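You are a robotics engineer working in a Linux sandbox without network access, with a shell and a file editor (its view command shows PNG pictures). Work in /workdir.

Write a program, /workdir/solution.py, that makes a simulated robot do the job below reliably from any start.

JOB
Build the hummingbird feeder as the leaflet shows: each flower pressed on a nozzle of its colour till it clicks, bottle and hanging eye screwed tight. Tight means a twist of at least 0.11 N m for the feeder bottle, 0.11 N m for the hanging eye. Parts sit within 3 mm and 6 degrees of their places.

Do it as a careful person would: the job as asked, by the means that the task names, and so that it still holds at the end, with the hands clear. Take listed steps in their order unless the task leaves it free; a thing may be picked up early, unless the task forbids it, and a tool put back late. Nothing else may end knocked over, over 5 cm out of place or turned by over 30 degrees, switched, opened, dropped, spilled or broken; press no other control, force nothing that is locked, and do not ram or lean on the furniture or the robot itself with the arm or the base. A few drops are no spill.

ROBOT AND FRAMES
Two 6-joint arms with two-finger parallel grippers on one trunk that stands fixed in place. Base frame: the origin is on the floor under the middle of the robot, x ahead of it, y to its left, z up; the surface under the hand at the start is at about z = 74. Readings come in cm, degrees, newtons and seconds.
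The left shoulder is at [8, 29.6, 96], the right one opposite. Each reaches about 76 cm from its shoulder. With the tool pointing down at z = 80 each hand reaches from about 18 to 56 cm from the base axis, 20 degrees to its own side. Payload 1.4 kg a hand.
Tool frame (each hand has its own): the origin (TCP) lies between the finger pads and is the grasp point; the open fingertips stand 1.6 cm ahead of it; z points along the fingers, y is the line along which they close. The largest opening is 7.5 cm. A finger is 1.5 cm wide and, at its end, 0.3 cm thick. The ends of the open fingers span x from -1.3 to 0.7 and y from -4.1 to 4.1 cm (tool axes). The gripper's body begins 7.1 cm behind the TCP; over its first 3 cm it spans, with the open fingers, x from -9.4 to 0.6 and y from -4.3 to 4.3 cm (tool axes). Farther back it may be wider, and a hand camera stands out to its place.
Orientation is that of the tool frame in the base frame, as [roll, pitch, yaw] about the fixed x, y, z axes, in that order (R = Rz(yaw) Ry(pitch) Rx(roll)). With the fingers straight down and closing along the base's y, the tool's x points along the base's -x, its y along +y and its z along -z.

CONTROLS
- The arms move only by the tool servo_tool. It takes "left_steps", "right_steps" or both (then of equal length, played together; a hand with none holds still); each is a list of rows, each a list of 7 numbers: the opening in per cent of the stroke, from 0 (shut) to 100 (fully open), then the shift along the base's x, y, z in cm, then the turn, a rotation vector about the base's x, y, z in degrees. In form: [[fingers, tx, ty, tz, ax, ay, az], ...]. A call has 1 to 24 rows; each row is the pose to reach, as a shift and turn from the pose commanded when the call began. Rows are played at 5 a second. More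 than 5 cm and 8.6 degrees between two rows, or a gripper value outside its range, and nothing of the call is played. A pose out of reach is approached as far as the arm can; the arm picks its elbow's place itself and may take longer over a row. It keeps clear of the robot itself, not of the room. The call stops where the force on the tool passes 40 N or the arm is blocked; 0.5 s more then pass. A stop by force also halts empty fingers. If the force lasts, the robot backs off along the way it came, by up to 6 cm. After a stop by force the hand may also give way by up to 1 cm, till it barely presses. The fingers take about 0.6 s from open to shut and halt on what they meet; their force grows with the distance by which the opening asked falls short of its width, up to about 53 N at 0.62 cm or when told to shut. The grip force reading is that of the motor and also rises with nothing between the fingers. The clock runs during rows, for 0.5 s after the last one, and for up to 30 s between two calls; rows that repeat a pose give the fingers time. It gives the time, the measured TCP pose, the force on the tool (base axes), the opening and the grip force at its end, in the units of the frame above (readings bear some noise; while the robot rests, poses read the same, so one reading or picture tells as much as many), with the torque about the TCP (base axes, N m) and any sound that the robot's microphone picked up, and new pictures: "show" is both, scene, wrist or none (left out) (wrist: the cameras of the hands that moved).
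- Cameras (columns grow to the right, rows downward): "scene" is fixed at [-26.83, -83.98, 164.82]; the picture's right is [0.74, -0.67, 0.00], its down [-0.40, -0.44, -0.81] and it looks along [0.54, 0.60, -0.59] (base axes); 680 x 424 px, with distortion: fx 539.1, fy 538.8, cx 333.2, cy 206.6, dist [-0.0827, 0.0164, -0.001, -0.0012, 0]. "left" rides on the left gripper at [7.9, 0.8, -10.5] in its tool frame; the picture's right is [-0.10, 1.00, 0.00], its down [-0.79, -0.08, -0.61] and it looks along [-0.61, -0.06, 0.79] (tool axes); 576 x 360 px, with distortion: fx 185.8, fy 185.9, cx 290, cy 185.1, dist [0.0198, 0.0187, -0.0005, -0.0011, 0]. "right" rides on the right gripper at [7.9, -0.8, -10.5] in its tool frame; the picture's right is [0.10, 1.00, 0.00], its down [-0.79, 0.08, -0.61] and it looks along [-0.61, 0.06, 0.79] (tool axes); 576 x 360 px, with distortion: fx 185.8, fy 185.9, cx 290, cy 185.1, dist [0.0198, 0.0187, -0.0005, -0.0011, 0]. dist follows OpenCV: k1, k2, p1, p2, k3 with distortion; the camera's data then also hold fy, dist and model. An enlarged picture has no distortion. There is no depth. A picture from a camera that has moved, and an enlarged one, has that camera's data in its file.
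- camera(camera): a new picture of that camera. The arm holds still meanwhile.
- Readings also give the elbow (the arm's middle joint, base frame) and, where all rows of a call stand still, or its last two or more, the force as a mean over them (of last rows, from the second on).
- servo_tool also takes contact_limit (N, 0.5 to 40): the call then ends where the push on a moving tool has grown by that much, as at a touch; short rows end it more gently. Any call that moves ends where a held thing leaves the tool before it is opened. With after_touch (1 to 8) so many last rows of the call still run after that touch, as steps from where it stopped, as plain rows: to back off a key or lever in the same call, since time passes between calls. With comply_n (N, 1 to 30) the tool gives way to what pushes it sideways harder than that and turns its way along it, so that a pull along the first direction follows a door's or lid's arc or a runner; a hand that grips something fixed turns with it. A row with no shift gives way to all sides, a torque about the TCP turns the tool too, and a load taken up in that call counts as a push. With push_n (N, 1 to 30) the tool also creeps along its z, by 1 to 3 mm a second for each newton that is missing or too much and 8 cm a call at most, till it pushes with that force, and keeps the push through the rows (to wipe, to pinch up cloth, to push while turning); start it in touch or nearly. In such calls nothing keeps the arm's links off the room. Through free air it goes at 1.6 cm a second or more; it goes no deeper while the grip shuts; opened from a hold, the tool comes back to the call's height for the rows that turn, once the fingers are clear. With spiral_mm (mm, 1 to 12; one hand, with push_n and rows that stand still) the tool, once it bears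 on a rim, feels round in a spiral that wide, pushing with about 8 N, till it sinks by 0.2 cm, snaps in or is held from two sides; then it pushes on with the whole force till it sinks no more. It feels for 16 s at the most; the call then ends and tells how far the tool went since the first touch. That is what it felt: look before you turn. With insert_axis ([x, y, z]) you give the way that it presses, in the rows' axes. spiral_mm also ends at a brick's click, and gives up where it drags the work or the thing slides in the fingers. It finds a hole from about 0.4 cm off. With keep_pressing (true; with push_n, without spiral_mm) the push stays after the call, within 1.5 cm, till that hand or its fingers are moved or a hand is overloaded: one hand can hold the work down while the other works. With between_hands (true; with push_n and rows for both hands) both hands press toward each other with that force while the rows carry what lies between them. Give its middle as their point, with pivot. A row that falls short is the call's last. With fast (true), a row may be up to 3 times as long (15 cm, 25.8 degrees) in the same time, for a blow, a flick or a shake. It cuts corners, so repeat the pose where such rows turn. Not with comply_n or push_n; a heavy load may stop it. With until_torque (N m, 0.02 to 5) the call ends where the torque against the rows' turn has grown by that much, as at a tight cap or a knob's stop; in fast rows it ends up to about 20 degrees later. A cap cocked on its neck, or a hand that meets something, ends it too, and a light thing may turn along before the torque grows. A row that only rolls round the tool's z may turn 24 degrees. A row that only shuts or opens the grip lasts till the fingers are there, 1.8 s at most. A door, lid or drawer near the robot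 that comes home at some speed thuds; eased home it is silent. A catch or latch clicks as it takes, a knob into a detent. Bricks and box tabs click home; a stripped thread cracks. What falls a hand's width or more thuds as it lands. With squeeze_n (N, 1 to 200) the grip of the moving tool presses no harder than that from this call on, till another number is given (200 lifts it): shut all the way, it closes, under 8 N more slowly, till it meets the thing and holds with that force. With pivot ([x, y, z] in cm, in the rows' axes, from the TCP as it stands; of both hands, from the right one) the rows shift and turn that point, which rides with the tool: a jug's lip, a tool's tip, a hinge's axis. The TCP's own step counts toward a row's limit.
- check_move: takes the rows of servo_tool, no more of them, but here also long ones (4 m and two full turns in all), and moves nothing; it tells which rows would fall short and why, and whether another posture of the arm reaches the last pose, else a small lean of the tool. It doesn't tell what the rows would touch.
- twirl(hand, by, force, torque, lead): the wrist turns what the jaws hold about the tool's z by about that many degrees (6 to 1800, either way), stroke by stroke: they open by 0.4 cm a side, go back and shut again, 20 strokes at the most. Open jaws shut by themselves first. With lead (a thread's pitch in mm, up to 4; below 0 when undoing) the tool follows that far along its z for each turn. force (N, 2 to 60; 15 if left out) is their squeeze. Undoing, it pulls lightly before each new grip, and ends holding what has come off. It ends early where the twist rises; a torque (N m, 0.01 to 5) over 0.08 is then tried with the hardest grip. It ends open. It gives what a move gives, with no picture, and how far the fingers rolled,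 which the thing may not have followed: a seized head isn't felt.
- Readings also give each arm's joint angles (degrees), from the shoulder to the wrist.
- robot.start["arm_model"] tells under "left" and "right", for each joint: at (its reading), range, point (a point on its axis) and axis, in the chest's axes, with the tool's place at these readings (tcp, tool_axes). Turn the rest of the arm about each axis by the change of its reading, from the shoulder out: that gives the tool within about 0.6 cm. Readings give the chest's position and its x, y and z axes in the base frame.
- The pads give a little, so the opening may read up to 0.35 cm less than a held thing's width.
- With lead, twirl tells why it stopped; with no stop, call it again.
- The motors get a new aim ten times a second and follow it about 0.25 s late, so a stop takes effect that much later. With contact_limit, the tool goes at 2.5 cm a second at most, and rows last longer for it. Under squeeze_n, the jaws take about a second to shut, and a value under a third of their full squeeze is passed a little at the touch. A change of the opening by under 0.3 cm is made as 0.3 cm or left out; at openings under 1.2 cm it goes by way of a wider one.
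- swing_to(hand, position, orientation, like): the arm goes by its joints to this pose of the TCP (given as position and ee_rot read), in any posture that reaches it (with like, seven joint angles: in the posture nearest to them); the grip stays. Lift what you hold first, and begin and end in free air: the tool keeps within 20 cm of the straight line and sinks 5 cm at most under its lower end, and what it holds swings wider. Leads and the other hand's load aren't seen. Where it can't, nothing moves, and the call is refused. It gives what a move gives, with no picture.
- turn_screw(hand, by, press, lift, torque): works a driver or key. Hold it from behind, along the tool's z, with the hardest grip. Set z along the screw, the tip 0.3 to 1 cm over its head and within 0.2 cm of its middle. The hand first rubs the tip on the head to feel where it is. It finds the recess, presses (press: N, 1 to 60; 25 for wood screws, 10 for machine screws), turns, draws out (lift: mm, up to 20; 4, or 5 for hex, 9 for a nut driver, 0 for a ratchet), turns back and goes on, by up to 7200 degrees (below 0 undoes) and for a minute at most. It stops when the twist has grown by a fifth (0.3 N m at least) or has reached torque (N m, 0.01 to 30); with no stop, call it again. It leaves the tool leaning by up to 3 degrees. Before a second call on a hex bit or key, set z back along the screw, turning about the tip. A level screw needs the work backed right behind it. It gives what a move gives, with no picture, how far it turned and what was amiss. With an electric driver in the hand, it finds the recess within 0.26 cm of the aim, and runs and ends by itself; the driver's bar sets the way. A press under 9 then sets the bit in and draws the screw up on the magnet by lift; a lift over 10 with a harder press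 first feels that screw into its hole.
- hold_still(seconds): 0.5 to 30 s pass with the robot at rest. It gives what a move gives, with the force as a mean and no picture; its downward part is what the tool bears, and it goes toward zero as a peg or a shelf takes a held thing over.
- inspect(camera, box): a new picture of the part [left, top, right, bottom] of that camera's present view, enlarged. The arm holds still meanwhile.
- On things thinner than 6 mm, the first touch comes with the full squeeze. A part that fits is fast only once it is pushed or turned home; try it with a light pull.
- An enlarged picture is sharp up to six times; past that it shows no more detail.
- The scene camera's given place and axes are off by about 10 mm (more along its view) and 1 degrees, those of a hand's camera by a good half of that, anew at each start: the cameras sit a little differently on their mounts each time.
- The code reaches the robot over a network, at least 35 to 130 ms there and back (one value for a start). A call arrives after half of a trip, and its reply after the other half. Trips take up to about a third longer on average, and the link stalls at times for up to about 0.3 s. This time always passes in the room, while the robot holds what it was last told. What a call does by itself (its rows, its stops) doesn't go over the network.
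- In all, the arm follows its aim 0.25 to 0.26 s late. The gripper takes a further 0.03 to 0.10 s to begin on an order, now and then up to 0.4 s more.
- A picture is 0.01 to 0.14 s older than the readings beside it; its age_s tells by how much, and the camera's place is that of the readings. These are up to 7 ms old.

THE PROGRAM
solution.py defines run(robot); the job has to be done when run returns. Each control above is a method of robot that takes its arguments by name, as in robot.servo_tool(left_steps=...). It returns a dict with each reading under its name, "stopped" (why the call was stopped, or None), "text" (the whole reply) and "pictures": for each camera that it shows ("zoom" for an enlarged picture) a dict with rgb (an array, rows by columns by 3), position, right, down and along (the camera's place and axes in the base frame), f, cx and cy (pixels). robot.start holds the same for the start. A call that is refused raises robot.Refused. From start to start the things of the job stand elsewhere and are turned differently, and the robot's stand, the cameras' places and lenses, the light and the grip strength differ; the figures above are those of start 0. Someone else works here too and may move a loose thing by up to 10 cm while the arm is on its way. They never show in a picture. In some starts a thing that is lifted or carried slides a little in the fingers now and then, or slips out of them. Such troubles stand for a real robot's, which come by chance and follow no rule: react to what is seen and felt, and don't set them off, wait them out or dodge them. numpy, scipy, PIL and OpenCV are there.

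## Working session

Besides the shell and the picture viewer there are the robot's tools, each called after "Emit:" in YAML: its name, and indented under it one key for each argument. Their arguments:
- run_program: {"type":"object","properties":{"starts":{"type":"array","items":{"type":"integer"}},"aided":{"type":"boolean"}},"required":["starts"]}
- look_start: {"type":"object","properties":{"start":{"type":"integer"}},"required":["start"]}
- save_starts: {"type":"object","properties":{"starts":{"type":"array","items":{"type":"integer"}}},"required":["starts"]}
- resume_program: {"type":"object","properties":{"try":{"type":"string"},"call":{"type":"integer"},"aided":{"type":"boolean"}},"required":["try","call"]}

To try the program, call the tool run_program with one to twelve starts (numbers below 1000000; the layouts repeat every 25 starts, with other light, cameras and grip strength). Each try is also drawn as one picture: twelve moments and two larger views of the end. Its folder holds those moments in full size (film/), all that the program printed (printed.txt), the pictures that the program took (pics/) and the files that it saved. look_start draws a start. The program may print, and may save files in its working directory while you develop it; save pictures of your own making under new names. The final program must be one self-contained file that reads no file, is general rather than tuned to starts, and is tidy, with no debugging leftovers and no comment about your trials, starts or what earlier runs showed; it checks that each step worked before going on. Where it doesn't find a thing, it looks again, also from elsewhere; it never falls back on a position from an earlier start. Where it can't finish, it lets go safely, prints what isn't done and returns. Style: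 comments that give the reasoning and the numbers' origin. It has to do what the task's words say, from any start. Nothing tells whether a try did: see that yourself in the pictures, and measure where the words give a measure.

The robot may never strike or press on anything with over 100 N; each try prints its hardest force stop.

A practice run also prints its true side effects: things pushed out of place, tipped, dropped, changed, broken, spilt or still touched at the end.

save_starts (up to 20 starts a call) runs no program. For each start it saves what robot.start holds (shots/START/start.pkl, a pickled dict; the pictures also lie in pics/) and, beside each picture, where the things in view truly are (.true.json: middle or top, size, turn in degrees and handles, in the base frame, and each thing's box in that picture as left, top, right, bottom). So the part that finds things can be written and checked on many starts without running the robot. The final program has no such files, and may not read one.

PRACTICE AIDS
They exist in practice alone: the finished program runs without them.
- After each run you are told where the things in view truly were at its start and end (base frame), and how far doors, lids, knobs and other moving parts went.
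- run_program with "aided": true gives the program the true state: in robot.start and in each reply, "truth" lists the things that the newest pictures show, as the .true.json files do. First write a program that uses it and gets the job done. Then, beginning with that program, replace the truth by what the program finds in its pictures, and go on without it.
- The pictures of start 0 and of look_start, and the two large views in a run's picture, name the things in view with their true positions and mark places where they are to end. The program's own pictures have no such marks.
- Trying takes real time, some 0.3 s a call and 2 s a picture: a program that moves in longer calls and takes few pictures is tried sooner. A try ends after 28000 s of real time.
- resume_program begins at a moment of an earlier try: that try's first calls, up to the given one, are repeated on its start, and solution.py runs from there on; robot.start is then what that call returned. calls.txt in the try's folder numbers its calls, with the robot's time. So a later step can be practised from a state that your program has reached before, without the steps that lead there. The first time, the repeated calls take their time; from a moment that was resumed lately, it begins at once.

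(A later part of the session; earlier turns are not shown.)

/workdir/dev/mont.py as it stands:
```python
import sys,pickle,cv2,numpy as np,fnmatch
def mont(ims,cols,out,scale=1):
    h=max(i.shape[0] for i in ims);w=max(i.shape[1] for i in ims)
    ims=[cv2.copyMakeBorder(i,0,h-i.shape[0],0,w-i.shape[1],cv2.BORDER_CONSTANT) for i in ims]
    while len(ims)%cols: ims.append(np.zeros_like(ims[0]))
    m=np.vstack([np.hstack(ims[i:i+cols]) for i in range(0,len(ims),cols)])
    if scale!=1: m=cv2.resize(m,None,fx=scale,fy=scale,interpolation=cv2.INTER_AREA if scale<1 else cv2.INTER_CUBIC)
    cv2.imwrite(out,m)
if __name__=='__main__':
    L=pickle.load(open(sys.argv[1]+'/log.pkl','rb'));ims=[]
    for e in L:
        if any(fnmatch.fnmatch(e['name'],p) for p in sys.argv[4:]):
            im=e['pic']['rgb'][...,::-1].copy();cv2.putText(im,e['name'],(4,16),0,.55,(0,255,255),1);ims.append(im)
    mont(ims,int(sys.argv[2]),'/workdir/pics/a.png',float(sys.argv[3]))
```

Emit:
run_program:
  starts: [12,13,14,15,16,17,18,19,20,21,22,23]

```text
start 12: the program ran to its end; ended at 973 s after 674 calls; force stops 0; side effects: none; picture: runs/050_start12/film.png
truly, at the start (base frame, cm): feeder basin middle [57.8, -4.5, 76.7], turned 115.0 degrees; feeder cover middle [40.5, 23.5, 74.9], turned 76.0 degrees; rain hood middle [60.6, -26.9, 75.7], turned 105.0 degrees; ant cup middle [44.6, -20.5, 75.0], turned 18.0 degrees; yellow feeder flower middle [41.2, 37.7, 75.0], turned -88.0 degrees; white feeder flower middle [56.9, 14.0, 75.0], turned -174.0 degrees; yellow feeder flower middle [41.1, -2.9, 75.0], turned 178.0 degrees; white feeder flower middle [66.5, 22.4, 75.0], turned 130.0 degrees; yellow feeder flower middle [65.5, 42.7, 75.0], turned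 81.0 degrees; white feeder flower middle [52.9, 33.5, 75.0], turned 5.0 degrees; feeder bottle middle [43.5, -49.7, 76.8], turned 135.0 degrees; hanging eye middle [45.9, -31.2, 74.9], turned 42.0 degrees
truly, at the end (base frame, cm): feeder basin middle [32.5, -9.5, 76.7], turned 150.0 degrees; feeder cover middle [32.5, -9.5, 77.5], turned -66.0 degrees; rain hood middle [32.6, -9.5, 90.5], turned -63.0 degrees; ant cup middle [32.5, -9.5, 93.2], turned 42.0 degrees; yellow feeder flower middle [35.3, -5.5, 78.0], turned 119.0 degrees; white feeder flower middle [30.5, -5.0, 78.0], turned 10.0 degrees; yellow feeder flower middle [34.5, -14.0, 78.0], turned 56.0 degrees; white feeder flower middle [29.6, -13.5, 78.0], turned 54.0 degrees; yellow feeder flower middle [27.6, -9.0, 78.0], turned -117.0 degrees; white feeder flower middle [37.4, -10.0, 78.0], turned 149.0 degrees; feeder bottle middle [32.5, -9.5, 86.7], turned 37.0 degrees; hanging eye middle [38.4, 6.1, 74.9], turned -32.0 degrees
basin: the basin is not where it was
white flower 2: the white flower is not where it was
white flower 2: the white flower is not where it was
The bottle is tight, at 0.19 N m.
hood: the right hand did not get where it should
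hanging eye: the hanging eye is not where it was
hanging eye: the hanging eye is not where it was
hanging eye: the hanging eye is not where it was
hanging eye: the hanging eye is not where it was
hanging eye: the hanging eye is not where it was
hanging eye: the hanging eye is not where it was
hanging eye: the hanging eye is not where it was
hanging eye: the hanging eye is not where it was
hanging eye: the hanging eye is not where it was
hanging eye: the hanging eye is not where it was
hanging eye: the hanging eye is not where it was
hanging eye: the hanging eye is not where it was
hanging eye: the hanging eye is not where it was
hanging eye: the hanging eye is not where it was
Not done: hanging eye

start 13: the program ran to its end; ended at 1150 s after 702 calls; force stops 0; side effects: none; picture: runs/050_start13/film.png
truly, at the start (base frame, cm): feeder basin middle [44.9, -8.9, 76.7], turned -8.0 degrees; feeder cover middle [36.0, 17.2, 74.9], turned -67.0 degrees; rain hood middle [57.4, -30.5, 75.7], turned -12.0 degrees; ant cup middle [39.9, -45.0, 75.0], turned -122.0 degrees; yellow feeder flower middle [46.8, 30.2, 75.0], turned 168.0 degrees; white feeder flower middle [66.2, 22.3, 75.0], turned -131.0 degrees; yellow feeder flower middle [58.3, 18.7, 75.0], turned 16.0 degrees; white feeder flower middle [52.4, 14.9, 75.0], turned 173.0 degrees; yellow feeder flower middle [50.7, 20.3, 75.0], turned -26.0 degrees; white feeder flower middle [48.2, 43.0, 75.0], turned -179.0 degrees; feeder bottle middle [63.1, 2.1, 76.8], turned 69.0 degrees; hanging eye middle [43.0, -23.7, 74.9], turned -165.0 degrees; table football ball middle [50.2, -51.5, 76.3], turned 90.0 degrees; small wooden dish middle [50.5, -51.8, 75.4], turned -79.0 degrees
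truly, at the end (base frame, cm): feeder basin middle [29.7, -9.3, 76.7], turned -18.0 degrees; feeder cover middle [29.7, -9.2, 77.5], turned 128.0 degrees; rain hood middle [29.6, -9.3, 90.5], turned 133.0 degrees; ant cup middle [29.6, -9.3, 93.2], turned 31.0 degrees; yellow feeder flower middle [34.6, -8.5, 78.0], turned 19.0 degrees; white feeder flower middle [31.5, -4.7, 78.0], turned 92.0 degrees; yellow feeder flower middle [26.7, -5.4, 78.0], turned -150.0 degrees; white feeder flower middle [24.9, -10.0, 78.0], turned 50.0 degrees; yellow feeder flower middle [27.9, -13.8, 78.0], turned -147.0 degrees; white feeder flower middle [32.8, -13.1, 78.0], turned 89.0 degrees; feeder bottle middle [29.7, -9.3, 86.7], turned 153.0 degrees; hanging eye middle [29.7, -9.3, 96.2], turned -67.0 degrees; table football ball middle [50.2, -51.5, 76.3], turned 90.0 degrees; small wooden dish middle [50.5, -51.8, 75.4], turned -79.0 degrees
basin: the basin is not where it was
The bottle is tight, at 0.17 N m.
The hanging eye is tight, at 0.22 N m.
The feeder is built.

start 14: the program ran to its end; ended at 1142 s after 745 calls; force stops 0; side effects: none; picture: runs/050_start14/film.png
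truly, at the start (base frame, cm): feeder basin middle [43.4, -3.4, 76.7], turned 84.0 degrees; feeder cover middle [45.1, 38.5, 74.9], turned 167.0 degrees; rain hood middle [63.7, -19.4, 75.7], turned 8.0 degrees; ant cup middle [42.5, -34.5, 75.0], turned -129.0 degrees; yellow feeder flower middle [27.1, 15.2, 75.0], turned -46.0 degrees; white feeder flower middle [73.0, 18.5, 75.0], turned -28.0 degrees; yellow feeder flower middle [53.3, 11.3, 75.0], turned -115.0 degrees; white feeder flower middle [61.2, 39.6, 75.0], turned 158.0 degrees; yellow feeder flower middle [45.4, 23.7, 75.0], turned -167.0 degrees; white feeder flower middle [58.0, 3.0, 75.0], turned -150.0 degrees; feeder bottle middle [44.6, -19.5, 76.8], turned -171.0 degrees; hanging eye middle [35.9, -51.2, 74.9], turned 137.0 degrees
truly, at the end (base frame, cm): feeder basin middle [31.5, -10.6, 76.7], turned 32.0 degrees; feeder cover middle [31.4, -10.6, 77.5], turned 45.0 degrees; rain hood middle [31.4, -10.6, 90.5], turned 170.0 degrees; ant cup middle [31.4, -10.6, 93.2], turned 36.0 degrees; yellow feeder flower middle [34.9, -7.1, 78.0], turned -71.0 degrees; white feeder flower middle [30.1, -5.8, 78.0], turned -140.0 degrees; white feeder flower middle [36.2, -11.8, 78.0], turned 80.0 degrees; yellow feeder flower middle [26.7, -9.3, 78.0], turned -172.0 degrees; white feeder flower middle [28.0, -14.0, 78.0], turned -141.0 degrees; feeder bottle middle [31.5, -10.6, 86.7], turned -43.0 degrees; hanging eye middle [31.5, -10.6, 96.2], turned -68.0 degrees
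white flower 2: the white flower is not where it was
white flower 2: the white flower is not where it was
white flower 2: the fingers met something beside the white flower
white flower 2: the white flower is not where it was
white flower 2: the white flower is not where it was
bottle: the bottle is not where it was
The bottle is tight, at 0.21 N m.
The hanging eye is tight, at 0.21 N m.
The feeder is built.

start 15: the program ran to its end; ended at 1184 s after 717 calls; force stops 0; side effects: none; picture: runs/050_start15/film.png
truly, at the start (base frame, cm): feeder basin middle [47.7, -26.2, 76.7], turned 87.0 degrees; feeder cover middle [29.0, -15.9, 74.9], turned -7.0 degrees; rain hood middle [48.2, -44.9, 75.7], turned -176.0 degrees; ant cup middle [35.5, -59.9, 75.0], turned -125.0 degrees; yellow feeder flower middle [49.1, 12.2, 75.0], turned 157.0 degrees; white feeder flower middle [55.0, 15.9, 75.0], turned 133.0 degrees; yellow feeder flower middle [33.5, 11.3, 75.0], turned 45.0 degrees; white feeder flower middle [70.0, 10.2, 75.0], turned -136.0 degrees; yellow feeder flower middle [48.7, -1.7, 75.0], turned -173.0 degrees; white feeder flower middle [54.6, -13.4, 75.0], turned -113.0 degrees; feeder bottle middle [30.9, -40.4, 76.8], turned 3.0 degrees; hanging eye middle [67.6, -45.3, 74.9], turned -61.0 degrees; folded yellow t-shirt middle [42.5, 67.5, 77.1], turned -89.0 degrees; folded yellow t-shirt middle [43.5, 67.9, 75.0], turned -91.0 degrees
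truly, at the end (base frame, cm): feeder basin middle [29.9, -6.7, 76.7], turned 38.0 degrees; feeder cover middle [29.9, -6.7, 77.5], turned -96.0 degrees; rain hood middle [29.9, -6.8, 90.5], turned 69.0 degrees; ant cup middle [29.8, -6.7, 93.2], turned 92.0 degrees; yellow feeder flower middle [29.3, -11.5, 78.0], turned 44.0 degrees; white feeder flower middle [33.8, -9.6, 78.0], turned -46.0 degrees; yellow feeder flower middle [34.4, -4.7, 78.0], turned -78.0 degrees; white feeder flower middle [30.5, -1.8, 78.0], turned 97.0 degrees; yellow feeder flower middle [26.0, -3.7, 78.0], turned -13.0 degrees; white feeder flower middle [25.4, -8.6, 78.0], turned -150.0 degrees; feeder bottle middle [29.9, -6.7, 86.7], turned 34.0 degrees; hanging eye middle [29.9, -6.7, 96.2], turned 116.0 degrees; folded yellow t-shirt middle [42.5, 67.5, 77.1], turned -89.0 degrees; folded yellow t-shirt middle [43.5, 67.9, 75.0], turned -91.0 degrees; table football ball middle [52.0, -59.6, 76.3], turned 43.0 degrees; small wooden dish middle [52.0, -60.1, 75.4], turned -126.0 degrees
finding the parts: the right camera does not show its fingers
bottle: the bottle has left the right hand
The bottle is tight, at 0.22 N m.
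The hanging eye is tight, at 0.17 N m.
The feeder is built.

start 16: the program ran to its end; ended at 1279 s after 801 calls; force stops 1, the hardest at 40 N; side effects: none; picture: runs/050_start16/film.png
truly, at the start (base frame, cm): feeder basin middle [50.5, -11.0, 76.7], turned -90.0 degrees; feeder cover middle [53.1, 9.4, 74.9], turned 5.0 degrees; rain hood middle [63.1, -37.3, 75.7], turned 92.0 degrees; ant cup middle [29.8, -18.7, 75.0], turned -81.0 degrees; yellow feeder flower middle [67.5, 7.4, 75.0], turned -166.0 degrees; white feeder flower middle [64.1, -7.8, 75.0], turned 123.0 degrees; yellow feeder flower middle [41.9, 6.5, 75.0], turned -75.0 degrees; white feeder flower middle [55.3, 33.2, 75.0], turned 92.0 degrees; yellow feeder flower middle [70.5, 15.4, 75.0], turned -106.0 degrees; white feeder flower middle [44.6, 21.0, 75.0], turned 84.0 degrees; feeder bottle middle [51.3, -26.2, 76.8], turned -38.0 degrees; hanging eye middle [39.2, -26.3, 74.9], turned -104.0 degrees
truly, at the end (base frame, cm): feeder basin middle [28.3, -6.0, 76.7], turned 8.0 degrees; feeder cover middle [28.3, -6.0, 77.5], turned -123.0 degrees; rain hood middle [28.3, -6.0, 90.5], turned -119.0 degrees; ant cup middle [28.3, -6.0, 93.2], turned -30.0 degrees; yellow feeder flower middle [26.1, -1.6, 78.0], turned -40.0 degrees; white feeder flower middle [31.0, -1.9, 78.0], turned -82.0 degrees; yellow feeder flower middle [25.6, -10.1, 78.0], turned 42.0 degrees; white feeder flower middle [23.4, -5.7, 78.0], turned 136.0 degrees; yellow feeder flower middle [33.2, -6.3, 78.0], turned 104.0 degrees; white feeder flower middle [30.5, -10.4, 78.0], turned -156.0 degrees; feeder bottle middle [28.3, -6.0, 86.7], turned 77.0 degrees; hanging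 eye middle [28.3, -6.0, 96.2], turned -61.0 degrees
bottle: the right hand was stopped: stopped in row 4 (right hand): the force on the tool passed its limit at 40 N (the readings are from after the stop); the commanded pose is now the measured one
The bottle is tight, at 0.15 N m.
ant cup: the fingers closed to 0.0 cm on the ant cup
hanging eye: the hanging eye cannot be brought to its place as it is held
hanging eye: the hanging eye cannot be brought to its place as it is held
The hanging eye is tight, at 0.21 N m.
The feeder is built.

start 17: the program ran to its end; ended at 1006 s after 632 calls; force stops 0; side effects: none; picture: runs/050_start17/film.png
truly, at the start (base frame, cm): feeder basin middle [61.2, -4.6, 76.7], turned 114.0 degrees; feeder cover middle [63.9, 16.1, 74.9], turned -94.0 degrees; rain hood middle [65.6, -31.1, 75.7], turned -109.0 degrees; ant cup middle [40.2, -30.2, 75.0], turned -166.0 degrees; yellow feeder flower middle [28.8, 18.2, 75.0], turned -78.0 degrees; white feeder flower middle [47.4, 14.7, 75.0], turned 15.0 degrees; yellow feeder flower middle [44.1, 22.1, 75.0], turned -140.0 degrees; white feeder flower middle [54.7, 39.7, 75.0], turned -117.0 degrees; yellow feeder flower middle [39.9, 30.7, 75.0], turned 19.0 degrees; white feeder flower middle [52.8, 13.9, 75.0], turned -9.0 degrees; feeder bottle middle [44.8, -20.8, 76.8], turned 177.0 degrees; hanging eye middle [45.3, -9.0, 74.9], turned -108.0 degrees
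truly, at the end (base frame, cm): feeder basin middle [30.8, -8.7, 76.7], turned 41.0 degrees; feeder cover middle [30.8, -8.7, 77.5], turned 127.0 degrees; rain hood middle [30.8, -8.8, 90.5], turned 29.0 degrees; ant cup middle [30.8, -8.8, 93.2], turned -31.0 degrees; yellow feeder flower middle [35.7, -8.1, 78.0], turned 170.0 degrees; white feeder flower middle [33.8, -12.6, 78.0], turned -57.0 degrees; yellow feeder flower middle [28.9, -13.2, 78.0], turned 70.0 degrees; white feeder flower middle [32.8, -4.2, 78.0], turned -9.0 degrees; yellow feeder flower middle [27.9, -4.7, 78.0], turned -171.0 degrees; white feeder flower middle [26.0, -9.2, 78.0], turned -134.0 degrees; feeder bottle middle [30.8, -8.7, 86.7], turned 54.0 degrees; hanging eye middle [30.8, -8.7, 96.2], turned -63.0 degrees
The bottle is tight, at 0.15 N m.
The hanging eye is tight, at 0.23 N m.
The feeder is built.

start 18: the program ran to its end; ended at 1060 s after 682 calls; force stops 0; side effects: none; picture: runs/050_start18/film.png
truly, at the start (base frame, cm): feeder basin middle [43.1, -5.8, 76.7], turned 114.0 degrees; feeder cover middle [54.8, 16.6, 74.9], turned -2.0 degrees; rain hood middle [62.4, -30.2, 75.7], turned -114.0 degrees; ant cup middle [48.1, -22.4, 75.0], turned -68.0 degrees; yellow feeder flower middle [67.1, 5.1, 75.0], turned -66.0 degrees; white feeder flower middle [68.5, 31.8, 75.0], turned -144.0 degrees; yellow feeder flower middle [44.4, 20.5, 75.0], turned -102.0 degrees; white feeder flower middle [50.7, 40.4, 75.0], turned 15.0 degrees; yellow feeder flower middle [66.7, 17.2, 75.0], turned -180.0 degrees; white feeder flower middle [34.0, 25.3, 75.0], turned 69.0 degrees; feeder bottle middle [63.2, -8.3, 76.8], turned -106.0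 degrees; hanging eye middle [45.0, -50.9, 74.9], turned -118.0 degrees; table football ball middle [63.5, -45.3, 76.3], turned 49.0 degrees; small wooden dish middle [63.6, -45.7, 75.4], turned -119.0 degrees
truly, at the end (base frame, cm): feeder basin middle [31.1, -8.9, 76.7], turned -165.0 degrees; feeder cover middle [31.1, -8.8, 77.5], turned -99.0 degrees; rain hood middle [31.1, -8.8, 90.5], turned 177.0 degrees; ant cup middle [31.1, -8.8, 93.2], turned -169.0 degrees; yellow feeder flower middle [35.7, -7.0, 78.0], turned -33.0 degrees; white feeder flower middle [31.9, -4.0, 78.0], turned -68.0 degrees; yellow feeder flower middle [27.3, -5.7, 78.0], turned -87.0 degrees; white feeder flower middle [34.9, -11.9, 78.0], turned 0.0 degrees; yellow feeder flower middle [30.4, -13.6, 78.0], turned 174.0 degrees; white feeder flower middle [26.6, -10.6, 78.0], turned 69.0 degrees; feeder bottle middle [31.1, -8.9, 86.7], turned -2.0 degrees; hanging eye middle [31.1, -8.9, 96.2], turned -73.0 degrees
The bottle is tight, at 0.15 N m.
The hanging eye is tight, at 0.20 N m.
The feeder is built.

start 19: the program ran to its end; ended at 1299 s after 869 calls; force stops 0; side effects: none; picture: runs/050_start19/film.png
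truly, at the start (base frame, cm): feeder basin middle [49.6, -15.1, 76.7], turned -92.0 degrees; feeder cover middle [34.0, 3.6, 74.9], turned -15.0 degrees; rain hood middle [59.3, -43.6, 75.7], turned 167.0 degrees; ant cup middle [37.6, -42.0, 75.0], turned -153.0 degrees; yellow feeder flower middle [59.5, 19.5, 75.0], turned 15.0 degrees; white feeder flower middle [64.7, -4.0, 75.0], turned -13.0 degrees; yellow feeder flower middle [53.6, 26.2, 75.0], turned -38.0 degrees; white feeder flower middle [44.7, 22.5, 75.0], turned -64.0 degrees; yellow feeder flower middle [33.7, 20.4, 75.0], turned -93.0 degrees; white feeder flower middle [70.8, -6.1, 75.0], turned 131.0 degrees; feeder bottle middle [67.4, -23.7, 76.8], turned -132.0 degrees; hanging eye middle [37.1, -21.2, 74.9], turned -169.0 degrees
truly, at the end (base frame, cm): feeder basin middle [30.1, -8.9, 76.7], turned -49.0 degrees; feeder cover middle [36.2, 0.1, 76.4], turned -16.0 degrees; rain hood middle [59.3, -43.6, 75.7], turned 167.0 degrees; ant cup middle [37.6, -42.0, 75.0], turned -153.0 degrees; yellow feeder flower middle [59.5, 19.5, 75.0], turned 15.0 degrees; white feeder flower middle [64.7, -4.0, 75.0], turned -13.0 degrees; yellow feeder flower middle [37.4, 12.0, 75.0], turned -41.0 degrees; white feeder flower middle [44.7, 22.5, 75.0], turned -64.0 degrees; yellow feeder flower middle [35.0, 4.8, 76.1], turned -125.0 degrees; white feeder flower middle [70.8, -6.1, 75.0], turned 131.0 degrees; feeder bottle middle [67.4, -23.7, 76.8], turned -132.0 degrees; table football ball middle [47.5, -57.9, 76.3], turned 75.0 degrees; small wooden dish middle [47.7, -58.3, 75.4], turned -94.0 degrees; folded yellow t-shirt middle [42.5, 77.5, 77.1], turned -89.0 degrees; folded yellow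 t-shirt middle [43.5, 77.9, 75.0], turned -91.0 degrees
yellow flower 2: the feeder is not where it was
yellow flower 2: the nozzles' colours cannot be told
yellow flower 2: the nozzles' colours cannot be told
yellow flower 2: the nozzles' colours cannot be told
yellow flower 2: the nozzles' colours cannot be told
yellow flower 2: the nozzles' colours cannot be told
yellow flower 2: the nozzles' colours cannot be told
yellow flower 2: the nozzles' colours cannot be told
yellow flower 2: the nozzles' colours cannot be told
yellow flower 2: the nozzles' colours cannot be told
yellow flower 2: the nozzles' colours cannot be told
yellow flower 2: the nozzles' colours cannot be told
yellow flower 2: the nozzles' colours cannot be told
yellow flower 2: the nozzles' colours cannot be told
Not done: yellow flower 2, yellow flower 3, white flower 1, white flower 2, white flower 3, bottle, hood, ant cup, hanging eye

start 20: the program ran to its end; ended at 1101 s after 675 calls; force stops 0; side effects: none; picture: runs/050_start20/film.png
truly, at the start (base frame, cm): feeder basin middle [34.1, 4.5, 76.7], turned -11.0 degrees; feeder cover middle [60.5, 3.6, 74.9], turned 152.0 degrees; rain hood middle [63.9, -15.9, 75.7], turned 3.0 degrees; ant cup middle [38.4, -31.7, 75.0], turned 163.0 degrees; yellow feeder flower middle [38.3, 43.9, 75.0], turned -5.0 degrees; white feeder flower middle [49.1, 24.7, 75.0], turned -131.0 degrees; yellow feeder flower middle [55.5, 21.9, 75.0], turned -17.0 degrees; white feeder flower middle [67.7, 26.7, 75.0], turned -148.0 degrees; yellow feeder flower middle [42.9, 27.4, 75.0], turned -65.0 degrees; white feeder flower middle [66.1, 19.4, 75.0], turned -60.0 degrees; feeder bottle middle [49.3, -29.0, 76.8], turned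 70.0 degrees; hanging eye middle [50.1, -10.1, 74.9], turned 83.0 degrees
truly, at the end (base frame, cm): feeder basin middle [30.2, -8.9, 76.7], turned -16.0 degrees; feeder cover middle [30.2, -8.8, 77.5], turned 122.0 degrees; rain hood middle [30.2, -8.9, 90.5], turned -156.0 degrees; ant cup middle [30.2, -8.9, 93.2], turned 12.0 degrees; yellow feeder flower middle [27.6, -4.7, 78.0], turned -93.0 degrees; white feeder flower middle [32.5, -4.5, 78.0], turned 154.0 degrees; yellow feeder flower middle [27.9, -13.2, 78.0], turned 149.0 degrees; white feeder flower middle [25.3, -9.0, 78.0], turned 134.0 degrees; yellow feeder flower middle [35.1, -8.7, 78.0], turned -46.0 degrees; white feeder flower middle [32.8, -13.0, 78.0], turned -132.0 degrees; feeder bottle middle [30.2, -8.9, 86.7], turned -54.0 degrees; hanging eye middle [30.2, -8.9, 96.2], turned -72.0 degrees; corner post middle [40.3, -84.4, 80.3], turned 0.0 degrees
basin: the basin is not where it was
The bottle is tight, at 0.20 N m.
The hanging eye is tight, at 0.17 N m.
The feeder is built.

start 21: the program ran to its end; ended at 1077 s after 665 calls; force stops 0; side effects: none; picture: runs/050_start21/film.png
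truly, at the start (base frame, cm): feeder basin middle [49.2, -6.6, 76.7], turned -175.0 degrees; feeder cover middle [51.2, 15.1, 74.9], turned 4.0 degrees; rain hood middle [61.2, -33.4, 75.7], turned 103.0 degrees; ant cup middle [48.1, -31.5, 75.0], turned -27.0 degrees; yellow feeder flower middle [40.9, 39.4, 75.0], turned -98.0 degrees; white feeder flower middle [59.3, 37.5, 75.0], turned 7.0 degrees; yellow feeder flower middle [30.6, 2.9, 75.0], turned -155.0 degrees; white feeder flower middle [64.0, 25.3, 75.0], turned -131.0 degrees; yellow feeder flower middle [37.4, 30.1, 75.0], turned -103.0 degrees; white feeder flower middle [51.3, 34.6, 75.0], turned 78.0 degrees; feeder bottle middle [40.9, -51.8, 76.8], turned -36.0 degrees; hanging eye middle [31.0, -22.6, 74.9], turned -47.0 degrees
truly, at the end (base frame, cm): feeder basin middle [31.1, -8.3, 76.7], turned -168.0 degrees; feeder cover middle [31.1, -8.4, 77.5], turned -54.0 degrees; rain hood middle [31.1, -8.3, 90.5], turned -139.0 degrees; ant cup middle [31.1, -8.3, 93.2], turned 160.0 degrees; yellow feeder flower middle [34.0, -12.3, 78.0], turned 47.0 degrees; white feeder flower middle [29.1, -12.8, 78.0], turned -147.0 degrees; yellow feeder flower middle [26.3, -8.8, 78.0], turned 89.0 degrees; white feeder flower middle [28.3, -4.4, 78.0], turned 161.0 degrees; yellow feeder flower middle [33.2, -3.9, 78.0], turned 99.0 degrees; white feeder flower middle [36.0, -7.9, 78.0], turned -75.0 degrees; feeder bottle middle [31.1, -8.3, 86.7], turned -105.0 degrees; hanging eye middle [31.1, -8.3, 96.2], turned 118.0 degrees
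The bottle is tight, at 0.20 N m.
The hanging eye is tight, at 0.26 N m.
The feeder is built.

start 22: the program ran to its end; ended at 1472 s after 885 calls; force stops 0; side effects: none; picture: runs/050_start22/film.png
truly, at the start (base frame, cm): feeder basin middle [43.8, -6.9, 76.7], turned -92.0 degrees; feeder cover middle [35.0, 17.5, 74.9], turned 68.0 degrees; rain hood middle [64.9, -6.0, 75.7], turned 34.0 degrees; ant cup middle [25.2, -19.4, 75.0], turned -23.0 degrees; yellow feeder flower middle [59.3, 45.5, 75.0], turned 54.0 degrees; white feeder flower middle [45.5, 35.1, 75.0], turned 59.0 degrees; yellow feeder flower middle [47.0, 23.1, 75.0], turned -86.0 degrees; white feeder flower middle [50.1, 46.2, 75.0], turned 32.0 degrees; yellow feeder flower middle [67.2, 30.0, 75.0], turned -43.0 degrees; white feeder flower middle [39.9, 43.4, 75.0], turned 168.0 degrees; feeder bottle middle [66.2, 12.9, 76.8], turned -120.0 degrees; hanging eye middle [67.2, -18.9, 74.9], turned 24.0 degrees; table football ball middle [47.0, -40.7, 76.3], turned 63.0 degrees
truly, at the end (base frame, cm): feeder basin middle [32.6, -6.0, 76.7], turned 150.0 degrees; feeder cover middle [32.6, -5.9, 77.5], turned -130.0 degrees; rain hood middle [32.7, -5.9, 90.5], turned 51.0 degrees; ant cup middle [32.5, -6.0, 93.2], turned 165.0 degrees; yellow feeder flower middle [31.0, -1.3, 78.0], turned -180.0 degrees; yellow feeder flower middle [37.5, -6.7, 78.0], turned 65.0 degrees; white feeder flower middle [27.8, -5.1, 78.0], turned -113.0 degrees; white feeder flower middle [35.8, -2.1, 78.0], turned -86.0 degrees; feeder bottle middle [32.6, -6.0, 86.7], turned 91.0 degrees; hanging eye middle [57.9, -23.4, 75.3], turned 104.0 degrees; table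 football ball middle [47.0, -40.7, 76.3], turned 63.0 degrees; small wooden dish middle [47.2, -41.2, 75.4], turned -106.0 degrees; corner post middle [40.3, -84.4, 80.3], turned 0.0 degrees; corner post middle [45.5, -84.4, 80.3], turned -90.0 degrees
basin: the basin is not where it was
white flower 3: the white flower is not where it was
The bottle is tight, at 0.17 N m.
hanging eye: the hanging eye is not where it was
hanging eye: the hanging eye is not where it was
hanging eye: the hanging eye is not where it was
hanging eye: the hanging eye is not where it was
hanging eye: the hanging eye is not where it was
hanging eye: the hanging eye is not where it was
hanging eye: the hanging eye is not where it was
hanging eye: the hanging eye is not where it was
hanging eye: the hanging eye is not where it was
hanging eye: the hanging eye is not where it was
hanging eye: the hanging eye is not where it was
hanging eye: the hanging eye is not where it was
hanging eye: the hanging eye is not where it was
hanging eye: the hanging eye is not where it was
Not done: hanging eye

start 23: the program ran to its end; ended at 1098 s after 673 calls; force stops 0; side effects: none; picture: runs/050_start23/film.png
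truly, at the start (base frame, cm): feeder basin middle [40.7, -9.9, 76.7], turned -8.0 degrees; feeder cover middle [38.2, 24.1, 74.9], turned 159.0 degrees; rain hood middle [61.9, 0.2, 75.7], turned -106.0 degrees; ant cup middle [50.9, -27.7, 75.0], turned -90.0 degrees; yellow feeder flower middle [65.5, 14.7, 75.0], turned 159.0 degrees; white feeder flower middle [58.5, 39.5, 75.0], turned 127.0 degrees; yellow feeder flower middle [56.7, 18.6, 75.0], turned -97.0 degrees; white feeder flower middle [46.7, 3.5, 75.0], turned -103.0 degrees; yellow feeder flower middle [71.0, 12.3, 75.0], turned 97.0 degrees; white feeder flower middle [62.5, 22.2, 75.0], turned -84.0 degrees; feeder bottle middle [63.7, -29.1, 76.8], turned 46.0 degrees; hanging eye middle [29.0, -33.0, 74.9], turned 46.0 degrees
truly, at the end (base frame, cm): feeder basin middle [30.0, -7.7, 76.7], turned 5.0 degrees; feeder cover middle [30.0, -7.6, 77.5], turned 84.0 degrees; rain hood middle [29.9, -7.7, 90.5], turned 45.0 degrees; ant cup middle [29.9, -7.7, 93.2], turned -160.0 degrees; yellow feeder flower middle [25.5, -9.6, 78.0], turned -131.0 degrees; white feeder flower middle [34.4, -5.6, 78.0], turned -18.0 degrees; white feeder flower middle [26.0, -4.8, 78.0], turned -62.0 degrees; yellow feeder flower middle [34.0, -10.5, 78.0], turned 53.0 degrees; white feeder flower middle [29.5, -12.5, 78.0], turned -129.0 degrees; feeder bottle middle [30.0, -7.7, 86.7], turned 34.0 degrees; hanging eye middle [30.0, -7.7, 96.2], turned -61.0 degrees; table football ball middle [49.8, -48.5, 76.3], turned 50.0 degrees; small wooden dish middle [49.9, -49.0, 75.4], turned -118.0 degrees
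The bottle is tight, at 0.19 N m.
The hanging eye is tight, at 0.20 N m.
The feeder is built.
```

```bash
cd /workdir; ls runs/050_start12; head -5 runs/050_start12/calls.txt; for s in 12 22 19; do echo == $s; ls runs/050_start$s/pics | wc -l; done; tail -75 runs/050_start12/calls.txt | awk '{printf "%s:%s ", $1, substr($NF,1,3)}'; echo; ls runs/050_start12/pics | grep png | sort -n | tail -60 | tr '\n' ' '
```

```text
calls.txt
film
film.png
pics
printed.txt
solution.py
1 3.8 s servo_tool
2 8.1 s servo_tool
3 8.2 s inspect
4 12.5 s inspect
5 17.0 s inspect
== 12
566
== 22
792
== 19
1014
600:ser 601:ser 602:ser 603:cam 604:ins 605:ser 606:ser 607:ser 608:ser 609:cam 610:ins 611:ins 612:ins 613:cam 614:ins 615:ins 616:ins 617:ser 618:ser 619:ins 620:cam 621:cam 622:ser 623:ins 624:cam 625:cam 626:ser 627:ins 628:cam 629:cam 630:ser 631:ins 632:cam 633:cam 634:ser 635:ins 636:cam 637:cam 638:ser 639:ins 640:cam 641:cam 642:ser 643:ins 644:cam 645:cam 646:ser 647:ins 648:cam 649:cam 650:ser 651:ins 652:cam 653:cam 654:ser 655:ins 656:cam 657:cam 658:ser 659:ins 660:cam 661:cam 662:ser 663:ins 664:cam 665:cam 666:ser 667:ins 668:cam 669:cam 670:ser 671:ins 672:cam 673:ser 674:ser 
639_zoom.png 640_right.png 641_zoom.png 646_zoom.png 647_right.png 648_zoom.png 651_zoom.png 652_right.png 653_zoom.png 657_right.png 658_zoom.png 664_right.png 665_zoom.png 666_zoom.png 667_zoom.png 668_right.png 669_zoom.png 670_zoom.png 671_zoom.png 674_zoom.png 675_right.png 676_right.png 678_zoom.png 679_right.png 680_right.png 682_zoom.png 683_right.png 684_right.png 686_zoom.png 687_right.png 688_right.png 690_zoom.png 691_right.png 692_right.png 694_zoom.png 695_right.png 696_right.png 698_zoom.png 699_right.png 700_right.png 702_zoom.png 703_right.png 704_right.png 706_zoom.png 707_right.png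 708_right.png 710_zoom.png 711_right.png 712_right.png 714_zoom.png 715_right.png 716_right.png 718_zoom.png 719_right.png 720_right.png 722_zoom.png 723_right.png 724_right.png 726_zoom.png 727_right.png 
```

View /workdir/runs/050_start19/film.png

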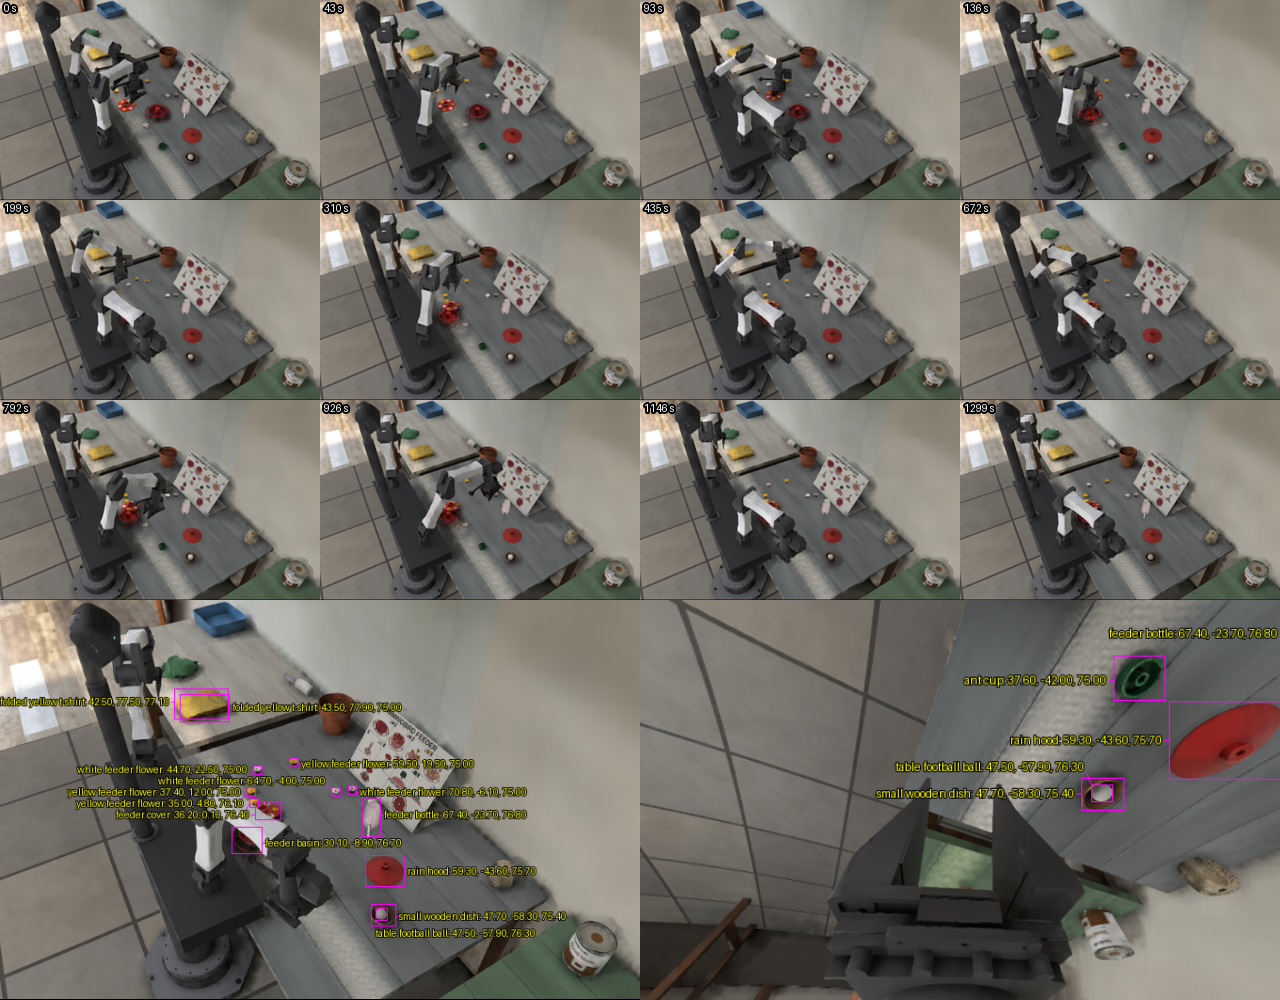

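```bash
cd /workdir; cat > dev/fm <<'E'
#!/usr/bin/env python3
# fm cols width run lo hi [every]  : montage of the raw pictures of a run between two calls
import sys,cv2,glob; sys.path.insert(0,'/workdir/dev')
from mont import mont
cols,w,run=int(sys.argv[1]),int(sys.argv[2]),sys.argv[3]
L=[l.split() for l in open(f'/workdir/runs/{run}/calls.txt')]
calls=[(int(l[0]),l[1]) for l in L if l[-1] in('inspect','camera')]
fs=[f for f in sorted(glob.glob(f'/workdir/runs/{run}/pics/*.png'),key=lambda f:int(f.split('/')[-1].split('_')[0])) if '/000_' not in f]
fs=fs[-len(calls):]
if ',' in sys.argv[4]: want=[int(n) for n in sys.argv[4].split(',') if n]; sel=[(c,f) for c,f in zip(calls,fs) if c[0] in want]
else: sel=[(c,f) for c,f in zip(calls,fs) if int(sys.argv[4])<=c[0]<=int(sys.argv[5])][::int(sys.argv[6]) if len(sys.argv)>6 else 1]
ims=[]
for (n,t),f in sel:
    im=cv2.resize(cv2.imread(f),(w,int(w*.625)),interpolation=cv2.INTER_AREA); cv2.putText(im,f'{n} {t}s {f.split("_")[-1][:-4]}',(4,14),0,.45,(0,255,255),1); ims.append(im)
mont(ims,cols,sys.argv[-1] if sys.argv[-1].endswith('.png') else '/workdir/pics/a.png'); print(len(ims))
E
chmod +x dev/fm; dev/fm 5 310 050_start19 100 175 1 /workdir/pics/a.png; dev/fm 5 310 050_start12 580 628 1 /workdir/pics/b.png; awk '$1>=100 && $1<=175{printf "%s:%s:%s ", $1,$2, substr($NF,1,3)}' runs/050_start19/calls.txt
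```

```text
34
28
100:189.6:ser 101:190.7:ser 102:192.1:ser 103:193.7:ser 104:193.8:cam 105:193.9:ins 106:194.3:ins 107:194.6:ins 108:199.2:ser 109:199.3:cam 110:201.1:ser 111:201.3:ins 112:203.6:ser 113:205.8:ser 114:208.0:ser 115:210.2:ser 116:211.8:ser 117:211.9:ins 118:216.0:ser 119:216.1:ins 120:216.3:cam 121:216.4:ins 122:218.8:ser 123:218.9:ins 124:219.2:cam 125:219.3:ins 126:222.5:ser 127:224.3:ser 128:225.4:ser 129:226.8:ser 130:228.7:ser 131:228.8:cam 132:228.9:ins 133:233.3:ser 134:233.4:cam 135:235.0:ser 136:235.1:ins 137:237.6:ser 138:239.8:ser 139:242.0:ser 140:243.8:ser 141:243.9:ins 142:248.2:ser 143:248.3:ins 144:248.6:cam 145:248.7:ins 146:251.2:ser 147:253.9:ser 148:256.1:ser 149:258.4:ser 150:258.5:ins 151:258.7:cam 152:258.8:ins 153:261.5:ser 154:261.7:ins 155:261.9:cam 156:262.0:ins 157:265.8:ser 158:268.0:ser 159:270.1:ser 160:272.1:ser 161:274.2:ser 162:278.6:ser 163:278.7:ins 164:279.0:ins 165:279.2:cam 166:279.4:ins 167:281.7:ser 168:282.7:ser 169:283.7:ser 170:283.9:cam 171:290.1:ser 172:290.2:ins 173:290.4:cam 174:292.8:ser 175:294.8:ser 
```

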